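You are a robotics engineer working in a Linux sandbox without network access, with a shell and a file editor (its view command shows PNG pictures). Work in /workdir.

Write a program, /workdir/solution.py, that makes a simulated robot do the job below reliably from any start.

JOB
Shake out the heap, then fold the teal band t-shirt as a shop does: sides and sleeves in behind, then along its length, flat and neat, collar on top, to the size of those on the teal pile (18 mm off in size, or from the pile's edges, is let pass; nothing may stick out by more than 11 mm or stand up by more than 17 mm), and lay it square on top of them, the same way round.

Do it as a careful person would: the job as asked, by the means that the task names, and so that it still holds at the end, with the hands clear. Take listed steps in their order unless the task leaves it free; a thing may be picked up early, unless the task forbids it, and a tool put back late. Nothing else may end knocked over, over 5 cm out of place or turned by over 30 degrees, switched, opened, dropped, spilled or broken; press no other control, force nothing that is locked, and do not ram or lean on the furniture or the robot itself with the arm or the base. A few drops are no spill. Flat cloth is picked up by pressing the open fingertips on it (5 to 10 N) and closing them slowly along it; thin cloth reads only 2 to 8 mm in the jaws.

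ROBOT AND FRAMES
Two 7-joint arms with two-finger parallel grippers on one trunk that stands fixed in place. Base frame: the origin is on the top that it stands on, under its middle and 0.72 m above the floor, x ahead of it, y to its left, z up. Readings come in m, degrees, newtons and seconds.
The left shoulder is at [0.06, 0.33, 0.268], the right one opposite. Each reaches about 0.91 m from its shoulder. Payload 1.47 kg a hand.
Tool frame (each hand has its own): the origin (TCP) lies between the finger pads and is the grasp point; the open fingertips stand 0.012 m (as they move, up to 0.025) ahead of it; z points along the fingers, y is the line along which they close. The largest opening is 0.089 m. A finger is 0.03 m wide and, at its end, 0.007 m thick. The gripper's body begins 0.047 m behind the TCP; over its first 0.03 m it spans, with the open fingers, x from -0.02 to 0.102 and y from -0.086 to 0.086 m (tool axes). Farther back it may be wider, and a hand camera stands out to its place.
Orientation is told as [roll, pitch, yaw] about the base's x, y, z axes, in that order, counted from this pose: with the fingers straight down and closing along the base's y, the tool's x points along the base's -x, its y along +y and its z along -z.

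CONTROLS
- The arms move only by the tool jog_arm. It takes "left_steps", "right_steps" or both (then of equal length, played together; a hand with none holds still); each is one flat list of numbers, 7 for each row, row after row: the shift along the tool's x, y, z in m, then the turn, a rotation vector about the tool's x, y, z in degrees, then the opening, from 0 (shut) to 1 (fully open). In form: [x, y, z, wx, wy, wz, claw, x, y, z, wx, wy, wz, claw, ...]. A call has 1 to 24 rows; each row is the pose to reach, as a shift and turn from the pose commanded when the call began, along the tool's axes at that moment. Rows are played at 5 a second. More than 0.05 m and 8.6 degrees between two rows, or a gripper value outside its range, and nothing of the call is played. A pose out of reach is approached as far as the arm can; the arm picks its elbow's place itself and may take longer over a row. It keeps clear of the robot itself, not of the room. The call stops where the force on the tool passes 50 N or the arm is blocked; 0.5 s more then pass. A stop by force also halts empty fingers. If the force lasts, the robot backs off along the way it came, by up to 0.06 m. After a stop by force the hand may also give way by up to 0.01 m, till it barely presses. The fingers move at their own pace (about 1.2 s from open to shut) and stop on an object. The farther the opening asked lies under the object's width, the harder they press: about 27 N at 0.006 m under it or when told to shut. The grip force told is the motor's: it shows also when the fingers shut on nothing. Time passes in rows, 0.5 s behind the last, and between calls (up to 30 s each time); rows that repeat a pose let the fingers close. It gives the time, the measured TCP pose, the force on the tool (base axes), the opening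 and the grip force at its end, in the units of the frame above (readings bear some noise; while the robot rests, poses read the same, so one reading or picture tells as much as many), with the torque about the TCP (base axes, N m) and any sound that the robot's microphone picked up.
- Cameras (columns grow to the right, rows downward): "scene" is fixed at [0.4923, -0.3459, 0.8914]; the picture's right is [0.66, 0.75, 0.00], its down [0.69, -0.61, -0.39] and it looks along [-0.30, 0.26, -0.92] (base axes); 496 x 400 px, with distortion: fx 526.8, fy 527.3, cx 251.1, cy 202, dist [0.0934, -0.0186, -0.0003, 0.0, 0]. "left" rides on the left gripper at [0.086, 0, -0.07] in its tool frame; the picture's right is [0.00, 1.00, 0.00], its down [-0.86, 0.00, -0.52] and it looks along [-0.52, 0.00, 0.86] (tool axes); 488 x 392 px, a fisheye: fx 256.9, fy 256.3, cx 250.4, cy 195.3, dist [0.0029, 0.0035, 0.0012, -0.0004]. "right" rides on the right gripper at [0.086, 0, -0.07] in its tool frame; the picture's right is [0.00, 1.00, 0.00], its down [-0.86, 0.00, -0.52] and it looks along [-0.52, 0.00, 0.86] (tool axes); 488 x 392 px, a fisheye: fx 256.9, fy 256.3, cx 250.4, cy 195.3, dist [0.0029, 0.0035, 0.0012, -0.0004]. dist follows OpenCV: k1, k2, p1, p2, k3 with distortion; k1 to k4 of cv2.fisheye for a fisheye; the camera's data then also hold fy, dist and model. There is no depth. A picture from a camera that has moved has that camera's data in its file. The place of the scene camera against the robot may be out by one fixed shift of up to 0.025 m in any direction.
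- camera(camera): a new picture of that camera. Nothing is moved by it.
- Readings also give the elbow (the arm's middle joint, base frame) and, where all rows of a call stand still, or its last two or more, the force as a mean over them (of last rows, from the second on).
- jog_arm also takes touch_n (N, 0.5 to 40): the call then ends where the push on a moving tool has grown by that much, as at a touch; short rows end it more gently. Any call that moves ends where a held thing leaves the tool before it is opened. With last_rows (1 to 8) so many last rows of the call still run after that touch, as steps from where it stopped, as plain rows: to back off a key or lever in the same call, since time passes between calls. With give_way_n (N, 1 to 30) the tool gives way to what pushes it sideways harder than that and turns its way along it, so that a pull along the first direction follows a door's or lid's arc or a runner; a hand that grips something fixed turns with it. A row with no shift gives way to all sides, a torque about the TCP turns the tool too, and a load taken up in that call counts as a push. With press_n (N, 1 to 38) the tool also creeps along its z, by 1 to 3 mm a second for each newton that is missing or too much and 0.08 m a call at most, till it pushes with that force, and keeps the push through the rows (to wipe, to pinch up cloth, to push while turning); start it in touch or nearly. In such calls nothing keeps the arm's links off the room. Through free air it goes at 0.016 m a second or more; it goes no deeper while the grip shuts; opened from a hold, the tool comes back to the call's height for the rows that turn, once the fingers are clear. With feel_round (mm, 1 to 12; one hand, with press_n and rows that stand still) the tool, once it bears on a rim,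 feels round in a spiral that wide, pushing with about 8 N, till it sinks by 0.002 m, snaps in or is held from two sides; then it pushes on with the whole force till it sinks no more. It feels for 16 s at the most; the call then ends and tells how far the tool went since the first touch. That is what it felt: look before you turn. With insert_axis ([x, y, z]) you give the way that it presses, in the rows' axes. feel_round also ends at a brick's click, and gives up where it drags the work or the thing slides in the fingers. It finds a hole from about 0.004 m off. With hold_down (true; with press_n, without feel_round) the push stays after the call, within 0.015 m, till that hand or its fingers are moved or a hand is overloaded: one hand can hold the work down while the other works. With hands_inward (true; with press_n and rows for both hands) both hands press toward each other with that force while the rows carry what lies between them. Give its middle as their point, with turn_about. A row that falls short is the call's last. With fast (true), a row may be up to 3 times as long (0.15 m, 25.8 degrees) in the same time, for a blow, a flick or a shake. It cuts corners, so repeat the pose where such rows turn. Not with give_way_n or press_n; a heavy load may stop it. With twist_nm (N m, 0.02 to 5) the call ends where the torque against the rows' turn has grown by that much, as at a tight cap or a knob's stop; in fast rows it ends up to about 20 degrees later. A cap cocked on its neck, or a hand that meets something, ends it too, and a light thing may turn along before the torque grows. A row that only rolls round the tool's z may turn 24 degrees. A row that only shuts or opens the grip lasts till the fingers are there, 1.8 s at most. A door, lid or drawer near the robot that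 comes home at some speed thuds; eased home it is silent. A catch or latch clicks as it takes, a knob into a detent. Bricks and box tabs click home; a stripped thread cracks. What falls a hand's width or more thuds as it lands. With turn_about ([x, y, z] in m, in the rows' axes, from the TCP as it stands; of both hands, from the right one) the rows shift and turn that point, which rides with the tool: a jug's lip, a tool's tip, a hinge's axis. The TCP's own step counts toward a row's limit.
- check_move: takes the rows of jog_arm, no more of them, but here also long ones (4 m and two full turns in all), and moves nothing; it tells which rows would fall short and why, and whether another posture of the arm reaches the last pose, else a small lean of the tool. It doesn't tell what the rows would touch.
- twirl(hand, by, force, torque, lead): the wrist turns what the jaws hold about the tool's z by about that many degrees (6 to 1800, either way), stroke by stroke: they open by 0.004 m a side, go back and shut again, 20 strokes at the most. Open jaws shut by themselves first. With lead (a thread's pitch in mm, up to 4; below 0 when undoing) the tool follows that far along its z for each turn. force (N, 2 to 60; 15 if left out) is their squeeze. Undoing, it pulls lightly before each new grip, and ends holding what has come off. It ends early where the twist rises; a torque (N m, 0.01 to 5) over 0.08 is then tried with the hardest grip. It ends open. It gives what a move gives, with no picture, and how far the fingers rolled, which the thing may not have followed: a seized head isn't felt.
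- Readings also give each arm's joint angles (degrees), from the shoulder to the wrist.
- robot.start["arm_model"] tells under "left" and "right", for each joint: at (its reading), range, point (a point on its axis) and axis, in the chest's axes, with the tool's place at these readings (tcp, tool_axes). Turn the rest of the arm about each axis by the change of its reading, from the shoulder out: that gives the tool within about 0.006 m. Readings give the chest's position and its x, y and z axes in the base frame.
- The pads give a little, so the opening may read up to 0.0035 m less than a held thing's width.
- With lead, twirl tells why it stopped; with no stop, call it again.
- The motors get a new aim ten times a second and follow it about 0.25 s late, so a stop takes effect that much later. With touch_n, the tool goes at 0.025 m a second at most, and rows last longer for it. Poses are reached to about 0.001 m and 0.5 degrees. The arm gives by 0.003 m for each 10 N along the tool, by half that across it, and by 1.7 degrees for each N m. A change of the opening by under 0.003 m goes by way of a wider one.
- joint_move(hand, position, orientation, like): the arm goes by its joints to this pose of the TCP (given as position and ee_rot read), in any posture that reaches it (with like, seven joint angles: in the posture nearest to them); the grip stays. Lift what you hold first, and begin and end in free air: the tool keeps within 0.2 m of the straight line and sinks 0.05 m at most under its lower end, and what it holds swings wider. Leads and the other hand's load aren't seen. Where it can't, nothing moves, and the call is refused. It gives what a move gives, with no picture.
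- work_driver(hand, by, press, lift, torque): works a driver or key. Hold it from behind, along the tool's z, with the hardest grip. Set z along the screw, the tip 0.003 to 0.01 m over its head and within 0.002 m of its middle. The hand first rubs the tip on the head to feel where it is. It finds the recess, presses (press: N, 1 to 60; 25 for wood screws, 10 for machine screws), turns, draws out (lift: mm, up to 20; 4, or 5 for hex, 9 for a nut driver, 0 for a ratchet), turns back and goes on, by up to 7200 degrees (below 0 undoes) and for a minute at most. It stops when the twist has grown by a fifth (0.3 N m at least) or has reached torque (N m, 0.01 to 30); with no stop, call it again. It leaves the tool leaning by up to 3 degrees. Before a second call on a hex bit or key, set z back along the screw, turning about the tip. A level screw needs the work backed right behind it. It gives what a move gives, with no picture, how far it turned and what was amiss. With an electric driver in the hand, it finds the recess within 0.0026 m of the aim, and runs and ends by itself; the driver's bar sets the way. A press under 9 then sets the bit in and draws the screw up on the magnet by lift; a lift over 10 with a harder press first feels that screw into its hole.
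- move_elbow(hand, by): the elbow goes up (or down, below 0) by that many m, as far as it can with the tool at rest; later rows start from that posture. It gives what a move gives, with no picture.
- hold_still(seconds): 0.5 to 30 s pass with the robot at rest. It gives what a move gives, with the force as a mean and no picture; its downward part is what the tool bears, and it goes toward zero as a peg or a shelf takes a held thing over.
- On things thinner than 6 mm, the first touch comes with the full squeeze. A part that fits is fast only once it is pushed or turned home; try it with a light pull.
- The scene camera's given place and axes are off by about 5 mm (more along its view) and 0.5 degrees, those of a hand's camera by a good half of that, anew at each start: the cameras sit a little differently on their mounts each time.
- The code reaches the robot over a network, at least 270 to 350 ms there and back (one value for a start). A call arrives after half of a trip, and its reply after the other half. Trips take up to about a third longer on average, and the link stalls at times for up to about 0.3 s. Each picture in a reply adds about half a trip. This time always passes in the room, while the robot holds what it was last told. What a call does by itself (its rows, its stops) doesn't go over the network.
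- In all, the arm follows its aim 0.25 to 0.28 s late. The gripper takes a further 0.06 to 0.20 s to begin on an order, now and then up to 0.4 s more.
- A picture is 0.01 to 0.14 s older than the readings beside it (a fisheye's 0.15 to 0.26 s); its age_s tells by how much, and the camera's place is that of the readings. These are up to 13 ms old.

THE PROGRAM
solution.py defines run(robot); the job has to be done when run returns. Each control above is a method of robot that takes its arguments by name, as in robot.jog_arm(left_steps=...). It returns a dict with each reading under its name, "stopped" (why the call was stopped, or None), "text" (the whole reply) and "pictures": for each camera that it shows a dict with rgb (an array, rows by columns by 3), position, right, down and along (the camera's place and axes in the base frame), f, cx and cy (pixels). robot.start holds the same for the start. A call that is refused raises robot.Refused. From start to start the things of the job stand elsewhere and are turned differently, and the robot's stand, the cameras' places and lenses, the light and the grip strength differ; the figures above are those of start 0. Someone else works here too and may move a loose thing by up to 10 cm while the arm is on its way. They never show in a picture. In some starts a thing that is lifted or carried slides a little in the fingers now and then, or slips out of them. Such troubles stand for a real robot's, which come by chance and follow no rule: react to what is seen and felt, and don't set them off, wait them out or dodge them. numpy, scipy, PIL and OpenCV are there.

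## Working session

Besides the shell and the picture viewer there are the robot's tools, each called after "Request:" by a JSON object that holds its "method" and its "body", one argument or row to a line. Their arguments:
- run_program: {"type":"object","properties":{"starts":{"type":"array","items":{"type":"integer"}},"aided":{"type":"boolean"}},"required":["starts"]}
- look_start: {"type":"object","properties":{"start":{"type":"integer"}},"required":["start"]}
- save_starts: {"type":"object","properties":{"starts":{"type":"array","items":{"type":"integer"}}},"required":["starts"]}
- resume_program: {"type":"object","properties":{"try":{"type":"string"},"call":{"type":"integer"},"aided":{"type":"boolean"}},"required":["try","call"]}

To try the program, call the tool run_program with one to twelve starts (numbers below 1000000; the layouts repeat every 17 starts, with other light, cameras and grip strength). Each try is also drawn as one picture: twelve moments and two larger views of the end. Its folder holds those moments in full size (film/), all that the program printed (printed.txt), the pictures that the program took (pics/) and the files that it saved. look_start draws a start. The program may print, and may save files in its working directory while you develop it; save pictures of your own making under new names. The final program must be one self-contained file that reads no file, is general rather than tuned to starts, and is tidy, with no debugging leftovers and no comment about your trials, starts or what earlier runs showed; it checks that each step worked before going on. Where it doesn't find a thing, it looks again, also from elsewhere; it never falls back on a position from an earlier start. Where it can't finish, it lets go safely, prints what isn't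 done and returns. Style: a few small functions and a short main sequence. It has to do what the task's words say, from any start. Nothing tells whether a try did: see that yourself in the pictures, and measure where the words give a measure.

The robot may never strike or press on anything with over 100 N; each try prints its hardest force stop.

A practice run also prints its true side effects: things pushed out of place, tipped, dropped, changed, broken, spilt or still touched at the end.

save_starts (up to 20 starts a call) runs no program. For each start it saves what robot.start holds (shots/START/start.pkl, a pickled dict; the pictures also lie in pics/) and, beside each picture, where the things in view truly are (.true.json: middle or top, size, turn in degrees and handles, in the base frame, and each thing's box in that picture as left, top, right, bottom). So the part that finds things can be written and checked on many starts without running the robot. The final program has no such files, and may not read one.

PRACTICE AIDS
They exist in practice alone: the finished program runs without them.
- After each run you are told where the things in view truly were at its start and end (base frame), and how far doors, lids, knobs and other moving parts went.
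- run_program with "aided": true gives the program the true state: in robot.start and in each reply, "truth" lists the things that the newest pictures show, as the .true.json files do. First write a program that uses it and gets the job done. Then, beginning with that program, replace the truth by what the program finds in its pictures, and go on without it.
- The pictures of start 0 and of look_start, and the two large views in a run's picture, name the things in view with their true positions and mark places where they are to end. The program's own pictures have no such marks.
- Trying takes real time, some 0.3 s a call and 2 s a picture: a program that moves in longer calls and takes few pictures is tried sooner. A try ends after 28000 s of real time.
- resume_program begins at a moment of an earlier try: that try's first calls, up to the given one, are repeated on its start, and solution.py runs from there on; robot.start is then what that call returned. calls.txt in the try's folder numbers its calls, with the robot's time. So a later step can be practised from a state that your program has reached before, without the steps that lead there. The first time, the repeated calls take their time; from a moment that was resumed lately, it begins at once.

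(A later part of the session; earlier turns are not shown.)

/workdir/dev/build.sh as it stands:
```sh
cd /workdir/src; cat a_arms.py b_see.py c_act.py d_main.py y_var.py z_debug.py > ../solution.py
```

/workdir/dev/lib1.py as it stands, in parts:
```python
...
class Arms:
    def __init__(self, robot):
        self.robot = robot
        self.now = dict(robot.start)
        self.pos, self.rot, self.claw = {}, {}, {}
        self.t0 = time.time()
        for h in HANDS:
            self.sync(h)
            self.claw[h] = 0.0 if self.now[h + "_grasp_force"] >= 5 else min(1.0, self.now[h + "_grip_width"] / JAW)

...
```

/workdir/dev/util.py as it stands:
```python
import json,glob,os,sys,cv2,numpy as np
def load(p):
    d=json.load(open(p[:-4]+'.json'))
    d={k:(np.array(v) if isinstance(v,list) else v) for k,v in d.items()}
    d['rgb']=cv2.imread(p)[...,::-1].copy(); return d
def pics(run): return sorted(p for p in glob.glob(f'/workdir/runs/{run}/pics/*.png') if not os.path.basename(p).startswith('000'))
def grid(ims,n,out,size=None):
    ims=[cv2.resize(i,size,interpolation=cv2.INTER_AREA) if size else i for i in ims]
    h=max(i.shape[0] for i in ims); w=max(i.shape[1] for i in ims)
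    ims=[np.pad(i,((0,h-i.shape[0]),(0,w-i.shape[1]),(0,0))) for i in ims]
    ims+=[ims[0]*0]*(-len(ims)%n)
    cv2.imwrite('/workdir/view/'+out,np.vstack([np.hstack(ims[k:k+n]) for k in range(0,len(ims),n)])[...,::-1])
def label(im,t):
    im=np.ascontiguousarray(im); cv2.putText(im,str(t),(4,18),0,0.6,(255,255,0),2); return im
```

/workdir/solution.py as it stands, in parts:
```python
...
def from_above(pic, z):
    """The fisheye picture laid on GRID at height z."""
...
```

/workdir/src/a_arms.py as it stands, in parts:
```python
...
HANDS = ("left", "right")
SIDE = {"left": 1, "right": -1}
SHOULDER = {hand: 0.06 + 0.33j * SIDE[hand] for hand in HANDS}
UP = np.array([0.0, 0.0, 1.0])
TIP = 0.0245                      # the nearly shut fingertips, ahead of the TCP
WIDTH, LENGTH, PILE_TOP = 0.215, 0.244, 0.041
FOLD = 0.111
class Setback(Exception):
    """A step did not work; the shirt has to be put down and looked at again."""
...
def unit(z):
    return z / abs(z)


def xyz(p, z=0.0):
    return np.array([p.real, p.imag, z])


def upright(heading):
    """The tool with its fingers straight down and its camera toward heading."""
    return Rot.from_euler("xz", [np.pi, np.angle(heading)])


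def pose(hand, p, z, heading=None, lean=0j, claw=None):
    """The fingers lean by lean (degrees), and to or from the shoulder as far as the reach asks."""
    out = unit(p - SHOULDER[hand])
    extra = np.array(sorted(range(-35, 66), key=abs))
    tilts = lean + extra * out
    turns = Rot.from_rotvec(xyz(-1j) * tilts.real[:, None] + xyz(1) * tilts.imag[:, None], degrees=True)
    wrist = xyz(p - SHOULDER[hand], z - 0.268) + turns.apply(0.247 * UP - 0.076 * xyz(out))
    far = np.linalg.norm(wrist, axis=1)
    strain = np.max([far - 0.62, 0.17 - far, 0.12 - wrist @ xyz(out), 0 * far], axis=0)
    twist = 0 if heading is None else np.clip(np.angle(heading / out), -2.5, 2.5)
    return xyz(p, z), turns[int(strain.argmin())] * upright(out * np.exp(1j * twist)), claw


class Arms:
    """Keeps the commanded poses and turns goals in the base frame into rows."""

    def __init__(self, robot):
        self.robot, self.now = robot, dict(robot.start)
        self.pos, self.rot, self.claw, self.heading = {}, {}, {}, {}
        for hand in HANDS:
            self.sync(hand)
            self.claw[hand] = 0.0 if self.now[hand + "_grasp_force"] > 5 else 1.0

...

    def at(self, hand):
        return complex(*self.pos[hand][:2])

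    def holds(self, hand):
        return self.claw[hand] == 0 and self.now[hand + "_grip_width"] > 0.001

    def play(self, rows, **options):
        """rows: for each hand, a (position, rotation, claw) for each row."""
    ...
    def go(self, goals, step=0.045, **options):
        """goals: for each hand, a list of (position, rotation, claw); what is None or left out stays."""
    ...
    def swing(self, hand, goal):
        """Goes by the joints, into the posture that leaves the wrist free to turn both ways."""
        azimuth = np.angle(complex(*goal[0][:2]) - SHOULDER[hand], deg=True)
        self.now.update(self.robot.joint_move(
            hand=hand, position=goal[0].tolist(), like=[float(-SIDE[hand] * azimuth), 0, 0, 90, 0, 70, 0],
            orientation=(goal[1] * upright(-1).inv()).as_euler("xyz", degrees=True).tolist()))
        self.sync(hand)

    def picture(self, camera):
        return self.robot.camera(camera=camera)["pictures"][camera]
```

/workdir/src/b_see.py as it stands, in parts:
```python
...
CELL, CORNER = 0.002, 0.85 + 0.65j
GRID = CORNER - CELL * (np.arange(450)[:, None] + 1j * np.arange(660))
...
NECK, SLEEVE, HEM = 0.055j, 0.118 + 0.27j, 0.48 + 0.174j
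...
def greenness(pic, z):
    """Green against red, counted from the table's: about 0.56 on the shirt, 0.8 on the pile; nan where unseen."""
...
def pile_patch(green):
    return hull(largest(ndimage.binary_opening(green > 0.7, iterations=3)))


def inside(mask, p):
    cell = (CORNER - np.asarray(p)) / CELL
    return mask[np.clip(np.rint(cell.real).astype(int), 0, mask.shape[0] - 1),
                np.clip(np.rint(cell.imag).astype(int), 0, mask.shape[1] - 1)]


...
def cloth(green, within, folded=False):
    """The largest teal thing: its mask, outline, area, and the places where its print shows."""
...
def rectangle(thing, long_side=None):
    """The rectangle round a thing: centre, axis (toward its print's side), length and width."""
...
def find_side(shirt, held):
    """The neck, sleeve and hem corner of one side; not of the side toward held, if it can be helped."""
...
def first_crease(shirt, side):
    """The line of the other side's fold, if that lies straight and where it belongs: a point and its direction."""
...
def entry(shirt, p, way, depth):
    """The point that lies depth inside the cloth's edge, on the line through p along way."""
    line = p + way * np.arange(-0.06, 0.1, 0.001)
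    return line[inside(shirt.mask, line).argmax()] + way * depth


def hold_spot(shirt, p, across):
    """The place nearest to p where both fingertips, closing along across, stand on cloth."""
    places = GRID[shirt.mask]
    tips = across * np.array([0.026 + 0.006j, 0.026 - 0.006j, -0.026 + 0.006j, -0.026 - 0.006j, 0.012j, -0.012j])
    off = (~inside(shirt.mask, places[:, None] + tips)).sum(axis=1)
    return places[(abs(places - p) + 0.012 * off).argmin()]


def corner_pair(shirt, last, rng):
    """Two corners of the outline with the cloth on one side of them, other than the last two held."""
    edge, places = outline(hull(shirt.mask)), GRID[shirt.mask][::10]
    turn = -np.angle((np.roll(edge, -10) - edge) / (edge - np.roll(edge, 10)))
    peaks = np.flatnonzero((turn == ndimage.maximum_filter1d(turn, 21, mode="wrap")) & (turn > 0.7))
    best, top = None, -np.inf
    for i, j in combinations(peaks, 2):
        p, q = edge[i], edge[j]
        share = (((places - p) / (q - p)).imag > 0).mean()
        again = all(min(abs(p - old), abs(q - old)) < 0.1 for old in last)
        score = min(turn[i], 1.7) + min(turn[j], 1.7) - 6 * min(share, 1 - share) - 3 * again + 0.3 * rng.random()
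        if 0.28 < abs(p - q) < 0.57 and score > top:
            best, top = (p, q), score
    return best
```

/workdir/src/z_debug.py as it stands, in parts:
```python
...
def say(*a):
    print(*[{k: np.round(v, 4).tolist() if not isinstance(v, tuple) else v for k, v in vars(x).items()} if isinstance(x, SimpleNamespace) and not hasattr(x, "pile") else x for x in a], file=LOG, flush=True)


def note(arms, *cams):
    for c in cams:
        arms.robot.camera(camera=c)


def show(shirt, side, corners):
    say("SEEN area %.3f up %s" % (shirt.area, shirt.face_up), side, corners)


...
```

View /workdir/view/a.png

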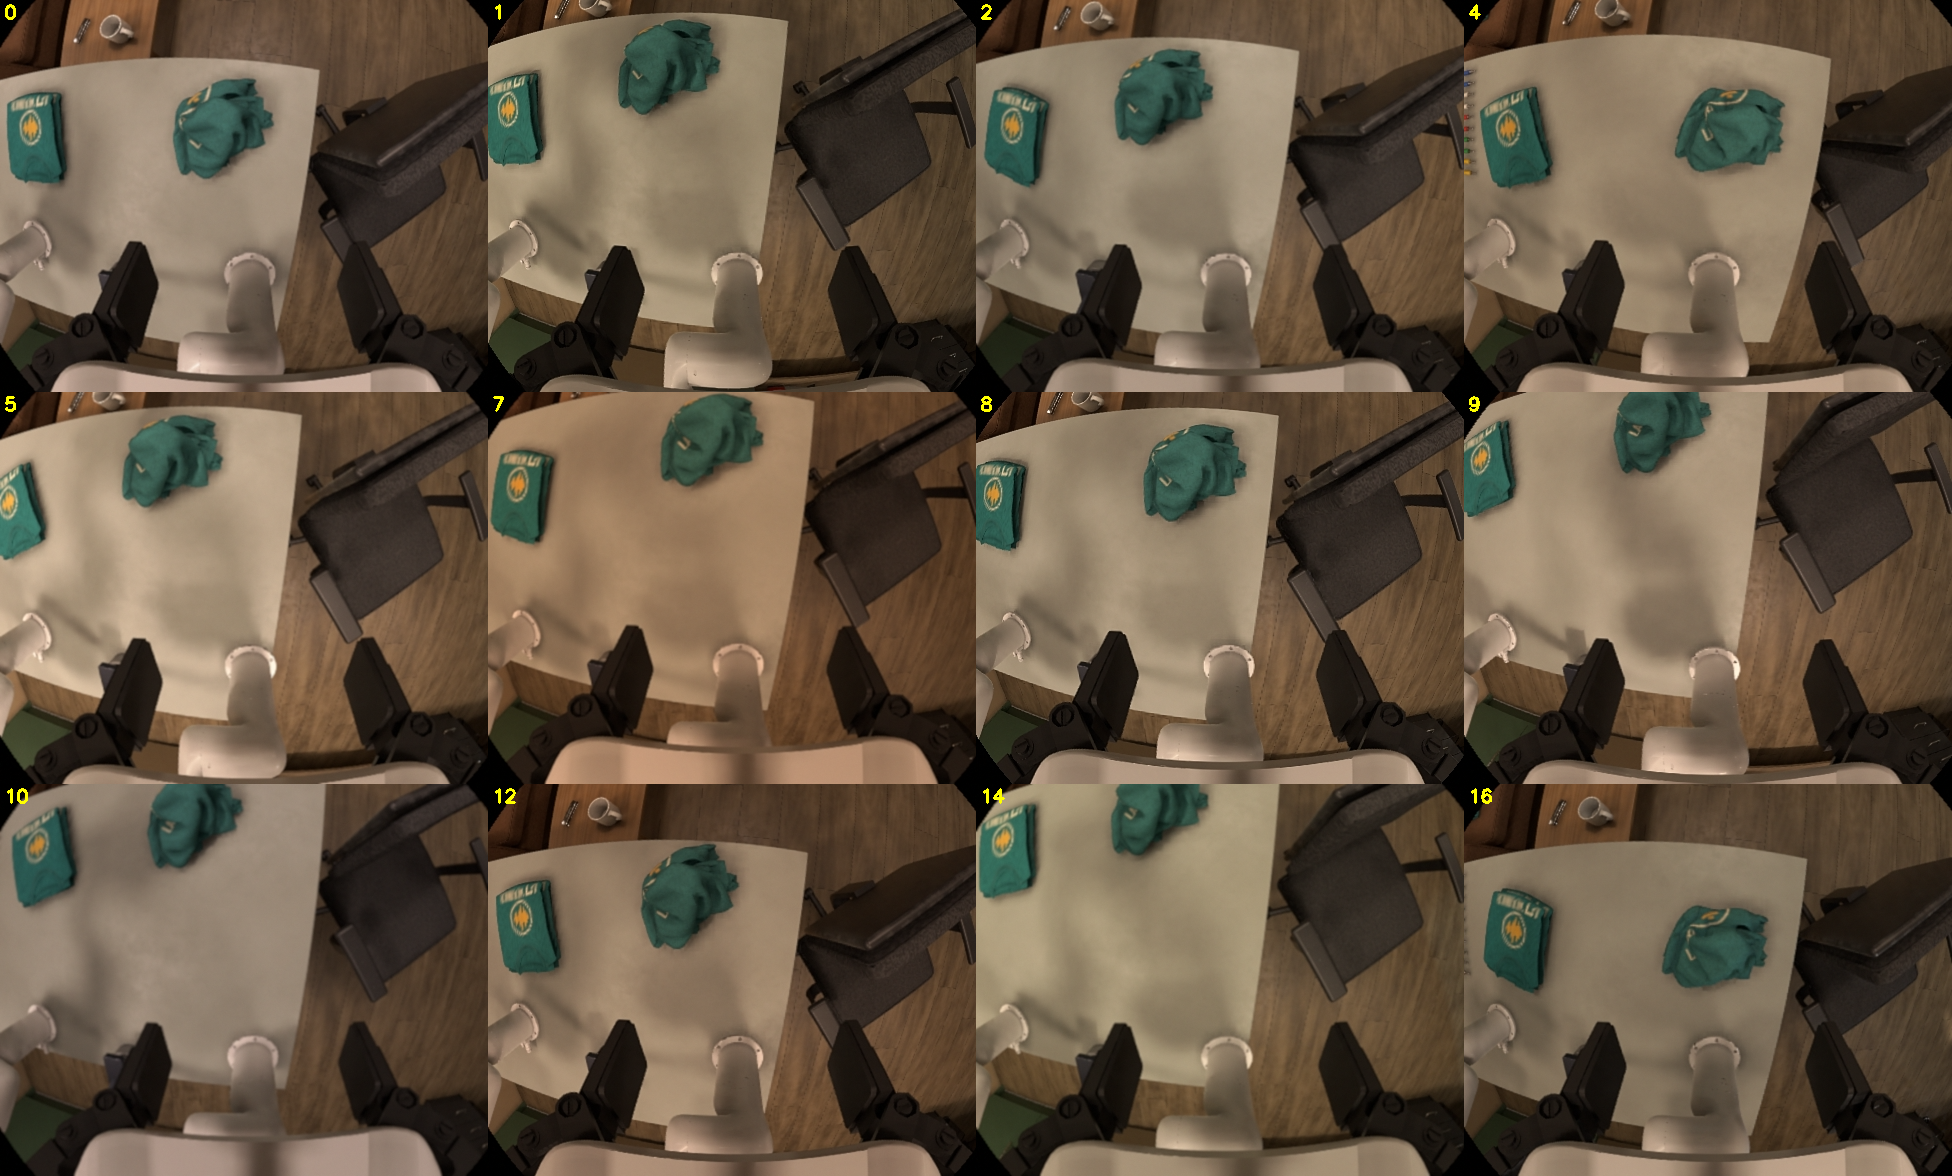

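```bash
cd /workdir; cat > dev/chair.py <<'E'
import sys; sys.path[:0]=['/workdir/dev','/workdir']
from util import *
import solution as S
ims=[]
for z in (0.1,0.17,0.24,0.31):
  for k,(s,i,far,right) in enumerate([(4,0,.6,-.53),(4,2,.6,-.53),(1,0,.645,-.37),(14,0,.74,-.37)]):
    S.GRID=(far+0.05+1j*(right+0.1))-0.001*(np.arange(400)[:,None]+1j*np.arange(300))
    pic=load([p for p in pics(f'010_start{s}') if 'right' in p][i]); im=(255*(S.from_above(pic,z)/255.)**0.5).astype('u1')
    for v in range(0,400,50): cv2.line(im,(0,v),(300,v),(255,255,0) if v==50 else (0,120,200)); cv2.line(im,(v,0),(v,400),(255,255,0) if v==100 else (0,120,200))
    ims.append(label(im,f'{s} z{z} {pic["position"][:2].round(2)-[far,right]}'[:26]))
grid(ims,8,'a.png',(240,320))
E
python3 dev/chair.py
```

```text
(no output)
```

View /workdir/view/a.png

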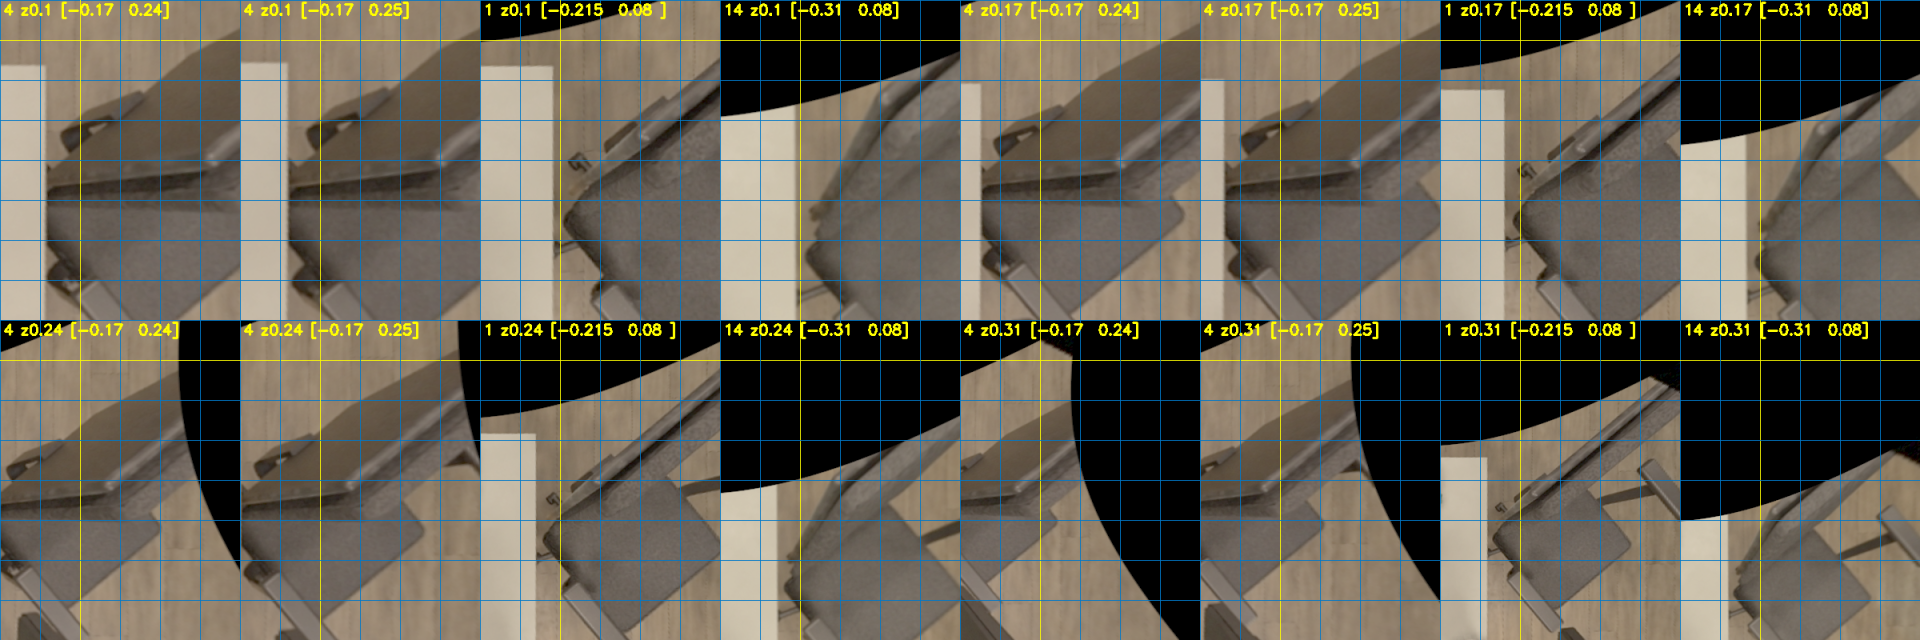

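```bash
cd /workdir; cp -r src dev/src_tuck; python3 - <<'E'
p='src/a_arms.py'; s=open(p).read()
a=s.index("def pose("); b=s.index("class Arms")
s=s[:a]+'''def pose(hand, p, z, heading=None, lean=0j, claw=None):
    """The fingertips at p and height z. They lean by lean (degrees), and to or from the shoulder as the reach asks."""
    out = unit(p - SHOULDER[hand])
    tilts = lean + np.array(sorted(range(-35, 66), key=abs)) * out
    turns = Rot.from_rotvec(xyz(-1j) * tilts.real[:, None] + xyz(1) * tilts.imag[:, None], degrees=True)
    wrist = xyz(p - SHOULDER[hand], z - 0.268) + turns.apply((0.247 + TIP) * UP - 0.076 * xyz(out))
    far = np.linalg.norm(wrist, axis=1)
    turn = turns[int(np.max([far - 0.62, 0.17 - far, 0.11 - wrist @ xyz(out), 0 * far], axis=0).argmin())]
    twist = 0 if heading is None else np.clip(np.angle(heading / out), -2.5, 2.5)
    return xyz(p, z) + TIP * turn.apply(UP), turn * upright(out * np.exp(1j * twist)), claw


'''+s[b:]
s=s.replace('''    def at(self, hand):
        return complex(*self.pos[hand][:2])
''','''    def tips(self, hand):
        return self.pos[hand] + self.rot[hand].apply(TIP * UP)

    def at(self, hand):
        return complex(*self.tips(hand)[:2])
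''')
s=s.replace("self.pos, self.rot, self.claw, self.heading = {}, {}, {}, {}","self.pos, self.rot, self.claw = {}, {}, {}")
s=s.replace('''    def holds(self''','''    def heading(self, hand):
        return unit(complex(*self.rot[hand].apply([1, 0, 0])[:2]))

    def holds(self''')
open(p,'w').write(s)

p='src/b_see.py'; s=open(p).read()
a=s.index("def hold_spot"); b=s.index("def corner_pair")
s=s[:a]+'''def hold_spot(shirt, p, across, room):
    """The place over the table nearest to p where both fingertips, closing along across, stand on cloth."""
    places = GRID[shirt.mask & (GRID.real < room.far - 0.02) & (GRID.imag > room.right + 0.04)]
    if not len(places):
        raise Setback("the shirt lies out of reach")
    tips = across * np.array([0.026 + 0.006j, 0.026 - 0.006j, -0.026 + 0.006j, -0.026 - 0.006j, 0.012j, -0.012j])
    off = (~inside(shirt.mask, places[:, None] + tips)).sum(axis=1)
    return places[(abs(places - p) + 0.012 * off).argmin()]


'''+s[b:]
open(p,'w').write(s)
E
cat > src/c_act.py <<'E'

# ---------------------------------------------------------------- looking

def view(hand, p, z=0.48):
    return pose(hand, p, z, lean=14 * unit(p - SHOULDER[hand]), claw=1.0)


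def park(hand):
    return view(hand, 0.3 + 0.33j if hand == "left" else 0.3 - 0.5j, 0.4)


def find_pile(arms, near):
    """The left hand looks down on the pile, and once more from right above it."""
    for _ in range(3):
        arms.go({"left": [view("left", near - 0.055 * unit(near - SHOULDER["left"]), 0.4)]})
        green = greenness(arms.picture("left"), PILE_TOP - 0.01)
        pile = cloth(green, ndimage.binary_dilation(pile_patch(green), iterations=20), folded=True)
        if pile is None or not pile.face_up:
            return None
        box = rectangle(pile)
        if abs(box.centre - near) < 0.03:
            return box
        near = box.centre
    return None


def survey(arms):
    """Where the table ends, where the pile lies, and the middle of the free part between them."""
    arms.swing("right", view("right", 0.36 - 0.3j, 0.43))
    arms.swing("left", view("left", 0.36 + 0.25j, 0.4))
    green = greenness(arms.picture("right"), 0.0)
    table = ndimage.binary_opening(ndimage.median_filter(np.nan_to_num(green, nan=-1) > -0.06, 5), iterations=3)
    steps = np.arange(0, 0.55, CELL)
    far, right = (np.median([steps[inside(table, p + way * steps).argmin()] for p in starts])
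                  for way, starts in ((1, 0.3 - 1j * np.linspace(0, 0.33, 12)), (-1j, np.linspace(0.2, 0.5, 12) - 0.1j)))
    pile = find_pile(arms, 0.5 + 0.28j)
    left = (pile.centre + pile.axis * (np.array([-1, 1]) * LENGTH - 1j * WIDTH) / 2).imag.min()
    return SimpleNamespace(far=0.3 + far, right=-0.1 - right, pile=pile, middle=max(left - 0.275, -0.1 - right + 0.27))


def find_shirt(arms, room, hand, z=0.004, folded=False):
    green = greenness(arms.picture(hand), z)
    table = (GRID.real < room.far + 0.03) & (GRID.imag > room.right - 0.03)
    return cloth(green, table & ~ndimage.binary_dilation(pile_patch(green), iterations=6), folded)


def look(arms, room, z=0.004, folded=False):
    """Lifts the hands clear and finds the shirt with the right hand's camera, else with the left's."""
    for hand, other in (HANDS[::-1], HANDS):
        goals = {hand: view(hand, complex(0.37, room.middle + 0.06 * SIDE[hand])), other: park(other)}
        arms.go({h: [(arms.pos[h] + max(0.3 - arms.pos[h][2], 0) * UP,), goal] for h, goal in goals.items()})
        shirt = find_shirt(arms, room, hand, z, folded)
        if shirt:
            return shirt
    raise Setback("the shirt is not in sight")


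# ---------------------------------------------------------------- handling cloth

def check(arms, hands):
    if not all(arms.holds(hand) for hand in hands):
        raise Setback("a hand holds no cloth")


def pinch(arms, spots, thick=0.006, claw=0.45, force=7):
    """Presses the open fingertips on the cloth and shuts them. spots: for each hand, a place, a heading and a lean."""
    goals = {}
    for hand, (p, *how) in spots.items():
        at, rot, _ = pose(hand, p, thick, *how)
        at += UP * (abs(rot.as_matrix()[2, :2]) @ [0.015, 0.024])
        apart = p - np.mean([spot[0] for spot in spots.values()])
        wide = 0.4 * apart if abs(apart) < 0.14 else 0j
        goals[hand] = [(at + xyz(wide, 0.27), rot, claw), (at + xyz(wide, 0.09),), (at + 0.012 * UP,), (at,)]
    arms.go(goals)
    arms.play({hand: [(arms.pos[hand], arms.rot[hand], c) for c in (claw, claw, 0.0)] for hand in spots}, press_n=force)
    check(arms, spots)


def let_go(arms, hands, claw=0.4):
    """Opens the fingers and draws them back along themselves."""
    arms.go({hand: [(None, None, claw), (arms.pos[hand] + arms.rot[hand].apply([0, 0, -0.04]),)] for hand in hands})


def shake(arms, hands, stroke):
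    arms.play({hand: [(arms.pos[hand] - np.array(stroke) * k, arms.rot[hand], 0.0) for k in (1, 0, 1, 0)] for hand in hands}, fast=True)
    check(arms, hands)


class Pair:
    """Both hands on the cloth, their jaws across the line between them; line points from the right to the left."""

    def __init__(self, arms, twists=(-1, 1)):
        self.arms, self.twist = arms, dict(zip(HANDS, twists))
        left, right = (arms.at(hand) for hand in HANDS)
        self.half, self.line = np.linalg.norm(arms.tips("left") - arms.tips("right")) / 2, unit(left - right)
        self.centre, self.z = (left + right) / 2, max(arms.tips(hand)[2] for hand in HANDS)

    @classmethod
    def take(cls, arms, left, right, twists=(-1, 1), **how):
        pinch(arms, {hand: (p, twist * unit(left - right)) for hand, p, twist in zip(HANDS, (left, right), twists)}, **how)
        return cls(arms, twists)

    def carry(self, *stations, step=0.045):
        """stations: (centre, height, line) each."""
        goals = {hand: [] for hand in HANDS}
        for centre, z, line in stations:
            turn = np.angle(line / self.line)
            n = int(max(np.hypot(abs(centre - self.centre) + abs(turn) * self.half, z - self.z) / step, abs(turn) / 0.13)) + 1
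            for t, hand in product(np.arange(1, n + 1) / n, HANDS):
                now = self.line * np.exp(1j * turn * t)
                goals[hand].append(pose(hand, self.centre + (centre - self.centre) * t + SIDE[hand] * self.half * now,
                                        self.z + (z - self.z) * t, self.twist[hand] * now))
            self.centre, self.z, self.line = centre, z, line
        self.arms.go(goals, step=0.0495)
        check(self.arms, HANDS)

    def stretch(self, most):
        """Draws the hands apart till the cloth is taut."""
        arms = self.arms
        arms.go({hand: [(arms.pos[hand] + xyz(SIDE[hand] * most * self.line),)] for hand in HANDS}, step=0.01, touch_n=2.5)
        self.half = abs(arms.at("left") - arms.at("right")) / 2 - 0.011
        self.carry((self.centre, self.z, self.line))


def left_and_right(p, q):
    """Shares two places out to the hands; on the right of the table the left hand takes the farther."""
    leftward = 1j + 2 * max(-(p + q).imag / 2, 0)
    return (p, q) if ((p - q) / leftward).real > 0 else (q, p)


def spread(pair, room, hang, line=1j, slack=0.08):
    """Lifts the shirt, shakes it and lays it down, drawing it toward the robot."""
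    pair.carry((pair.centre, pair.z + 0.1, pair.line), (0.45 + 1j * room.middle, hang + 0.1, 1j))
    pair.stretch(slack)
    shake(pair.arms, HANDS, [0.1, 0, 0.06])
    pair.half = min(pair.half, 0.245)
    y = max(room.middle, room.right + 0.045 + pair.half)
    end = complex(np.clip(room.far - 0.38, 0.23, 0.26), y) + pair.half * line.real
    start = complex(0.66, y + 0.02 * (line != 1j))
    pair.carry((start, hang + 0.03, line))
    note(pair.arms, "scene")
    pair.carry((start, hang, line), (end, 0.012, line))
    let_go(pair.arms, HANDS)


def trail(arms, room, hand, hang):
    """Lets the shirt hang from one hand, shakes it and draws it out along the table, toward that hand's side."""
    other, side = HANDS[hand == "left"], SIDE[hand]
    middle, run = complex(0.38, room.middle), min(hang, 0.41)
    heading = 1j if hand == "right" else None
    arms.go({hand: [(arms.pos[hand] + 0.1 * UP,), pose(hand, middle, hang + 0.1, heading)], other: [park(other)]})
    shake(arms, [hand], [0, 0, 0.13])
    way = [(0, 0.08), (0, 0.025), (0.5, 0.025), (1, 0.025)]
    arms.go({hand: [pose(hand, middle + 1j * side * (run * t - 0.2), hang + up - run * t, heading) for t, up in way]})
    check(arms, [hand])


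def pinch_end(arms, room, hand, shirt, tip=None):
    """Pinches the shirt at tip, or else at that end which lies on the hand's side."""
    if shirt is None:
        raise Setback("the shirt's end is not in sight")
    if tip is None:
        tip = shirt.edge[(shirt.edge.imag * SIDE[hand]).argmax()]
    inward = unit(GRID[shirt.mask & (abs(GRID - tip) < 0.06)].mean() - tip)
    spot = hold_spot(shirt, tip, 1j * inward, room)
    if hand == "left" and abs(spot - arms.at("right")) < 0.27:
        raise Setback("the shirt hangs too short")
    pinch(arms, {hand: (spot, max(inward, -inward, key=lambda h: (h / (0.5 - 1j * SIDE[hand])).real))}, thick=0.012)


def grab_heap(arms, room):
    """Shuts the left hand on the top of the heap, lower each time that it finds nothing."""
    shirt = look(arms, room, 0.03)
    top = GRID[shirt.mask][ndimage.distance_transform_edt(shirt.mask)[shirt.mask].argmax()]
    arms.go({"right": [park("right")], "left": [pose("left", top, 0.25, claw=0.5)]})
    for z in (0.06, 0.035) if shirt.area < 0.05 else ():
        arms.go({"left": [pose("left", top, z, claw=0.5), (None, None, 0.0)]})
        if arms.holds("left"):
            return
        arms.go({"left": [(None, None, 0.5)]})
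    pinch(arms, {"left": (top,)}, thick=0.02)


def draw_out(arms, room, shirt, tip=None):
    """Hangs the shirt from one end, takes the end that hung lowest as well, and spreads it between them."""
    pinch_end(arms, room, "right", shirt, tip)
    trail(arms, room, "right", 0.56)
    arms.go({"left": [view("left", complex(0.35, room.middle + 0.17), 0.34)]})
    pinch_end(arms, room, "left", find_shirt(arms, room, "left"))
    spread(Pair(arms), room, 0.335, slack=0.13)


def shake_out(arms, room):
    grab_heap(arms, room)
    trail(arms, room, "left", 0.34)
    let_go(arms, ["left"])
    draw_out(arms, room, look(arms, room))


def lay_by_corners(arms, room, shirt, corners):
    spots = (hold_spot(shirt, p, 1j * unit(corners[0] - corners[1]), room) for p in corners)
    spread(Pair.take(arms, *left_and_right(*spots), thick=0.008), room, 0.425)


def lay_by_side(arms, room, shirt, side):
    """Takes the shirt by the fold line of one side; if it lay front up, that side so comes to hang behind."""
    top_out, low_out = side.top_axis * 1j * side.sign, side.low_axis * 1j * side.sign
    shoulder = entry(shirt, side.neck + 0.025 * side.top_axis + FOLD * top_out, side.top_axis, 0.02)
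    if side.low < 0.008:
        hem = entry(shirt, side.hem - (HEM.imag - FOLD) * low_out, -side.low_axis, 0.018)
    else:
        hem = hold_spot(shirt, side.hem + 0.03 * (side.axis + side.out), side.out, room)
    pair = Pair.take(arms, hem, hold_spot(shirt, shoulder, side.out, room), thick=0.008)
    spread(pair, room, 0.355, 1j * np.exp(0.14j))


def fold_over(arms, moves, rise, height, **how):
    """Pinches and carries over in an arc. moves: for each hand, start, end, heading, and the leans at start and end."""
    pinch(arms, {hand: (start, heading, first) for hand, (start, _, heading, first, _) in moves.items()}, **how)
    n = int(max(abs(end - start) for start, end, *_ in moves.values()) / 0.025) + 1
    arms.go({hand: [pose(hand, start + (end - start) * (1 - np.cos(np.pi * t)) / 2,
                         0.004 + height * t + rise * abs(end - start) / 2 * np.sin(np.pi * t), heading, first + (last - first) * t)
                    for t in np.arange(1, n + 1) / n] for hand, (start, end, heading, first, last) in moves.items()}, step=0.0495)
    check(arms, HANDS)
    note(arms, "scene", "left", "right")
    let_go(arms, HANDS)


def fold_second_side(arms, room, shirt, side, crease):
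    """Folds the open side of the shirt, which lies front down, over its back."""
    start, along = crease
    out = along * 1j * side.sign
    mirror = (lambda p: p) if side.sign > 0 else np.conj
    moves = {}
    for hand, corner in (("left", side.hem), ("right", side.neck + side.top_axis * mirror(SLEEVE + 0.01))):
        spot = hold_spot(shirt, corner, along, room)
        beyond = ((spot - start) / out).real - WIDTH
        moves[hand] = spot, spot - out * (2 * beyond - SIDE_ROLL[hand]), out, 0j, 0j
    fold_over(arms, moves, 0.7, 0.012)


def end_spots(strip, box, way, inset, depth):
    """The places that lie depth inside one end of the strip and inset inside its two edges, the far one first."""
    inward, end = -way * box.axis, box.centre + way * box.axis * box.length / 2
    outs = sorted((1j * box.axis, -1j * box.axis), key=lambda out: -out.real)
    return [entry(strip, entry(strip, end + 0.05 * inward + out * box.width / 2, -out, inset) - 0.04 * inward, inward, depth) for out in outs]


def fold_length(arms, strip, box):
    """Folds the collar's half over the hem's."""
    starts = end_spots(strip, box, -1, L_INSET, L_DEPTH)
    back = ((np.mean(starts) - box.centre) / box.axis).real + box.length / 2
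    shift = np.mean(end_spots(strip, box, 1, L_INSET, back + L_SHORT)) - np.mean(starts)
    far, near = starts
    if L_ACROSS:
        moves = {"left": (far - 0.005 * box.axis, far + shift, -box.axis, -22 * box.axis, -L_LEAN * box.axis), "right": (near, near + shift, box.axis, 0j, -L_LEAN * box.axis)}
    else:
        moves = {hand: (p, p + shift, -1j * box.axis, 0j, -L_LEAN * box.axis) for hand, p in zip(HANDS, starts)}
    fold_over(arms, moves, 0.8, 0.02, thick=0.012, claw=L_CLAW, force=8)


def move_packet(arms, packet, pile):
    """Takes the folded shirt through all layers beside its collar and draws it on to the pile."""
    edge = packet.centre - packet.axis * (packet.length / 2 - PACKET_IN)
    reach = packet.axis * 1j * (packet.width / 2 - 0.018)
    line = pile.axis * 1j
    pair = Pair.take(arms, edge + reach, edge - reach, (1, 1), thick=0.02, claw=PACKET_CLAW, force=9)
    pair.carry((pair.centre + 0.15 * packet.axis, 0.275, pair.line), step=0.035)
    note(arms, "scene", "left", "right")
    start = pile.centre + pile.axis * (LENGTH / 2 - 0.02)
    pair.carry((start, 0.275, line), step=0.035)
    end = pile.centre - pile.axis * (LENGTH / 2 - PACKET_IN - 0.012)
    pair.carry((start, PILE_TOP + LENGTH - 0.055, line), (end, PILE_TOP + 0.012, line), step=0.025)
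    let_go(arms, HANDS, PACKET_CLAW)


def put_down(arms, room):
    """Lays down whatever is still held, over the free part of the table."""
    held = [hand for hand in HANDS if arms.holds(hand)]
    if held and arms.pos[held[0]][2] > 0.08:
        hand = held[0]
        other = HANDS[hand == "left"]
        let_go(arms, [other])
        end = complex(0.36, room.middle + 0.15 * SIDE[hand])
        arms.go({other: [(arms.pos[other] + max(0.3 - arms.pos[other][2], 0) * UP,), park(other)]})
        arms.go({hand: [(arms.pos[hand] + 0.1 * UP,), pose(hand, end - 0.3j * SIDE[hand], 0.43), pose(hand, end, 0.04)]})
    let_go(arms, HANDS)
E
cat > src/d_main.py <<'E'


# ---------------------------------------------------------------- the job

def fold_sides(arms, room, rng, limit, behind=False):
    """Works on the shirt till it lies front down with both sides on its back; returns the way from collar to hem."""
    held, last, misses = -1, [], 0
    while arms.now["time"] < limit:
        try:
            shirt = look(arms, room)
            side = find_side(shirt, held) if shirt.area > 0.06 and misses < 2 else None
            flat = side and not shirt.face_up and side.top < 0.004 and side.low < 0.005 and side.gap < 0.02
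            crease = flat and behind and first_crease(shirt, side)
            corners = shirt.area > 0.058 and misses < 2 and corner_pair(shirt, last, rng)
            show(shirt, side, corners)
            behind = False
            if crease:
                say("FOLD")
                fold_second_side(arms, room, shirt, side, crease)
                return crease[1]
            if side and side.cost < 0.0175 and left_and_right(side.hem, side.neck + FOLD * side.out)[0] == side.hem:
                say("SIDE")
                lay_by_side(arms, room, shirt, side)
                behind = shirt.face_up
            elif side and side.cost < 0.0175:
                say("TURN")
                draw_out(arms, room, shirt, side.neck + 0.045 * side.top_axis + 0.165j * side.sign * side.top_axis)
            elif corners:
                say("CORNERS")
                lay_by_corners(arms, room, shirt, corners)
            else:
                say("SHAKE")
                shake_out(arms, room)
            last, misses = [arms.at(hand) for hand in HANDS], 0
        except Setback as why:
            say("SETBACK", why)
            misses += 1
            put_down(arms, room)


def finish(arms, room, stage, axis=1j):
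    try:
        if stage <= 2:
            strip = look(arms, room, 0.007)
            box = rectangle(strip, axis)
            say("STRIP", box)
            fold_length(arms, strip, box)
        shirt = look(arms, room, 0.012, True)
        packet = rectangle(shirt, -axis)
        say("PACKET", packet)
        if STOP == 3:
            return
        move_packet(arms, packet, room.pile)
    except Setback as why:
        say("SETBACK", why)
        let_go(arms, HANDS)
    arms.go({"right": [(arms.pos["right"] + 0.1 * UP,), view("right", 0.36 - 0.1j, 0.3)], "left": [(arms.pos["left"] + 0.1 * UP,), view("left", room.pile.centre - 0.06, 0.35)]})
    note(arms, "left", "right")


def run(robot):
    arms = Arms(robot)
    room = survey(arms) if not STAGE else dev_room()
    say("ROOM", room)
    axis = 1j
    if STAGE <= 1:
        axis = fold_sides(arms, room, np.random.default_rng(0), LIMIT, BEHIND)
    if axis is None or STOP == 2:
        look(arms, room)
        return
    finish(arms, room, STAGE, axis)
E
cat > src/y_var.py <<'E'


import os, re
_S = int(re.findall(r"start(\d+)", os.getcwd())[-1]) if "start" in os.getcwd() else int(os.environ.get("START", 0))
STAGE, BEHIND, STOP, LIMIT = int(os.environ.get("STAGE", 1)), False, 0, 260
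SIDE_ROLL = {"left": 0.017, "right": 0.017}
L_ACROSS, L_INSET, L_DEPTH, L_SHORT, L_LEAN, L_CLAW = True, 0.024, 0.016, 0.0, 35, 0.4
PACKET_IN, PACKET_CLAW = 0.045, 0.6
_LAY = {0:(.54,-.43,.367+.267j,93),1:(.645,-.37,.412+.301j,95),2:(.595,-.43,.372+.262j,76),4:(.6,-.53,.358+.209j,105),5:(.64,-.38,.417+.356j,111),7:(.69,-.43,.455+.29j,80),8:(.64,-.37,.441+.349j,82),9:(.74,-.37,.54+.341j,106),10:(.74,-.42,.544+.263j,107),12:(.605,-.43,.345+.251j,99),13:(.74,-.37,.541+.345j,107),14:(.74,-.37,.557+.3j,97),15:(.74,-.38,.536+.32j,111),16:(.545,-.48,.319+.206j,75)}


def dev_room():
    far, right, c, yaw = _LAY[_S % 17]
    pile = SimpleNamespace(centre=c, axis=np.exp(1j * np.radians(yaw - 90)))
    left = (pile.centre + pile.axis * (np.array([-1, 1]) * LENGTH - 1j * WIDTH) / 2).imag.min()
    return SimpleNamespace(far=far, right=right, pile=pile, middle=max(left - 0.275, right + 0.27))
E
sh dev/build.sh; cat dev/fake.py | head -80
```

```text
"""A kinematic stand-in for the robot, to catch programming errors before a real try."""
import sys,pickle,numpy as np
sys.path.insert(0,'/workdir/dev')
from scipy.spatial.transform import Rotation as Rot
import kin
D=Rot.from_matrix(np.diag([-1.,1,-1]))
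class Refused(Exception): pass
class Fake:
    Refused=Refused
    def __init__(s,start,pic_fn=None,ik=True):
        s.start=pickle.load(open(f'/workdir/shots/{start}/start.pkl','rb')); s.r=dict(s.start); s.pic_fn=pic_fn; s.ik=ik; s.n=0
        s.p={h:np.array(s.r[h+'_position']) for h in('left','right')}; s.R={h:Rot.from_euler('xyz',s.r[h+'_ee_rot'],degrees=True)*D for h in s.p}
        s.q={h:np.array(s.r[h+'_joint angles']) for h in s.p}; s.c={h:1 for h in s.p}
    def out(s,**k):
        for h in s.p:
            s.r[h+'_position']=s.p[h].round(4).tolist(); s.r[h+'_ee_rot']=(s.R[h]*D.inv()).as_euler('xyz',degrees=True).tolist()
            s.r[h+'_joint angles']=s.q[h].tolist(); s.r[h+'_grip_width']=max(0.0035,s.c[h]*0.089); s.r[h+'_grasp_force']=27 if s.c[h]==0 else 0
        return dict(s.r,**{'pictures':{},**k})
    def jog_arm(s,left_steps=None,right_steps=None,fast=False,**o):
        s.n+=1; rows={h:np.reshape(v,(-1,7)) for h,v in (('left',left_steps),('right',right_steps)) if v is not None}
        assert len({len(v) for v in rows.values()})==1
        n=len(next(iter(rows.values()))); assert 1<=n<=24
        p0=dict(s.p);R0=dict(s.R);k=3 if fast else 1
        for i in range(n):
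            for h,v in rows.items():
                p=p0[h]+R0[h].apply(v[i,:3]);R=R0[h]*Rot.from_rotvec(v[i,3:6],degrees=True)
                assert np.linalg.norm(p-s.p[h])<=0.05*k and np.degrees((R*s.R[h].inv()).magnitude())<=8.6*k and 0<=v[i,6]<=1,(h,i)
                s.p[h],s.R[h],s.c[h]=p,R,v[i,6]
                if s.ik and (i%2==0 or i==n-1):
                    s.q[h],e,er=kin.ik(h,p,R,s.q[h])
                    if e>0.004 or er>2: print('  !! IK call',s.n,'row',i,h,p.round(3),round(e,3),round(er,1),s.q[h].round())
            if s.ik and (i%2==0 or i==n-1):
                d=gap(s.q)
                if d<0.02: print('  !! arms close call',s.n,'row',i,round(d,3),s.p['left'].round(2),s.p['right'].round(2))
        s.r['time']+=0.85+0.2*n
        return s.out()
    def joint_move(s,hand,position,orientation,like=None):
        s.p[hand]=np.array(position);s.R[hand]=Rot.from_euler('xyz',orientation,degrees=True)*D
        s.q[hand],e,er=kin.ik(hand,s.p[hand],s.R[hand],np.array(like,float))
        if e>0.004: print('  !! IK swing',hand,e)
        return s.out()
    def hold_still(s,seconds): return s.out()
    def camera(s,camera):
        pic=dict(s.start['pictures'][camera])
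        if camera!='scene':
            R=s.R[camera]; pic.update(position=s.p[camera]+R.apply([.086,0,-.07]),right=R.apply([0,1,0]),down=R.apply([-.8557,0,-.5175]),along=R.apply([-.5175,0,.8557]))
            if s.pic_fn: pic['rgb']=s.pic_fn(pic)
        return s.out(pictures={camera:pic},truth=[{'name':'band','own_corners':[[.31,-.25,0],[.53,-.25,0],[.53,.01,0],[.31,.01,0]],'neck':0,'lies_open':0.9,'top_z':0}])
def balls(h,q):
    p,R,pts,_=kin.fk(h,q)
    seg=lambda a,b,r,n:[(*(a+(b-a)*t),r) for t in np.linspace(0,1,n)]
    return np.array(seg(pts[0]*[1,1,0],pts[0],.06,4)+seg(pts[0],pts[3],.06,5)+seg(pts[3],pts[5],.055,6)+seg(pts[5],pts[6],.05,2)+seg(pts[6],p-R[:,2]*.06,.05,3)+[(*p,.025),(*(p+R@[.086,0,-.07]),.025)])
def gap(q):
    a,b=balls('left',q['left']),balls('right',q['right'])
    return (np.linalg.norm(a[:,None,:3]-b[None,:,:3],axis=2)-a[:,None,3]-b[None,:,3]).min()
def painter(fn):
    def paint(pic):
        v,u=np.mgrid[:392,:488]; x=(u-pic['cx'])/pic['f']; y=(v-pic['cy'])/pic['fy']; t=np.hypot(x,y)+1e-9
        d=(np.sin(t)/t*x)[...,None]*pic['right']+(np.sin(t)/t*y)[...,None]*pic['down']+np.cos(t)[...,None]*pic['along']
        k=-pic['position'][2]/np.minimum(d[...,2],-1e-3); return fn(pic['position'][:2]+d[...,:2]*k[...,None])
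    return paint
```

```bash
cd /workdir; ls; ls dev src runs | head -100; cat dev/build.sh; wc -l src/*
```

```text
dev
pics
runs
shots
solution.py
src
start0
view
dev:
acts.py
brief.py
build.sh
c1.py
cal2.py
cal3.py
chair.py
dry.py
fake.py
kin.py
lib0.py
lib1.py
m1.py
m2.py
mont.py
ortho.py
pile_t.py
sheet.py
src_tuck
states.py
tail.py
util.py
x1.py
x2.py
x3.py
x4.py
zoom.py

runs:
002_start3
003_start13
005_start10
005_start13
005_start14
005_start15
005_start7
005_start9
006_start14
007_start10
007_start13
007_start14
007_start15
007_start24
007_start26
007_start27
007_start30
007_start31
007_start32
007_start7
007_start9
008_start0
008_start1
008_start10
008_start12
008_start14
008_start16
008_start2
008_start4
008_start5
008_start7
008_start8
008_start9
009_start0
009_start1
009_start10
009_start12
009_start14
009_start16
009_start2
009_start4
009_start5
009_start7
009_start8
009_start9
010_start0
010_start1
010_start10
010_start12
010_start14
010_start16
010_start2
010_start4
010_start5
010_start7
010_start8
010_start9

src:
a_arms.py
b_see.py
c_act.py
d_main.py
y_var.py
z_debug.py
cd /workdir/src; cat a_arms.py b_see.py c_act.py d_main.py y_var.py z_debug.py > ../solution.py
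  126 src/a_arms.py
  177 src/b_see.py
  287 src/c_act.py
   71 src/d_main.py
   16 src/y_var.py
   50 src/z_debug.py
  727 total
```

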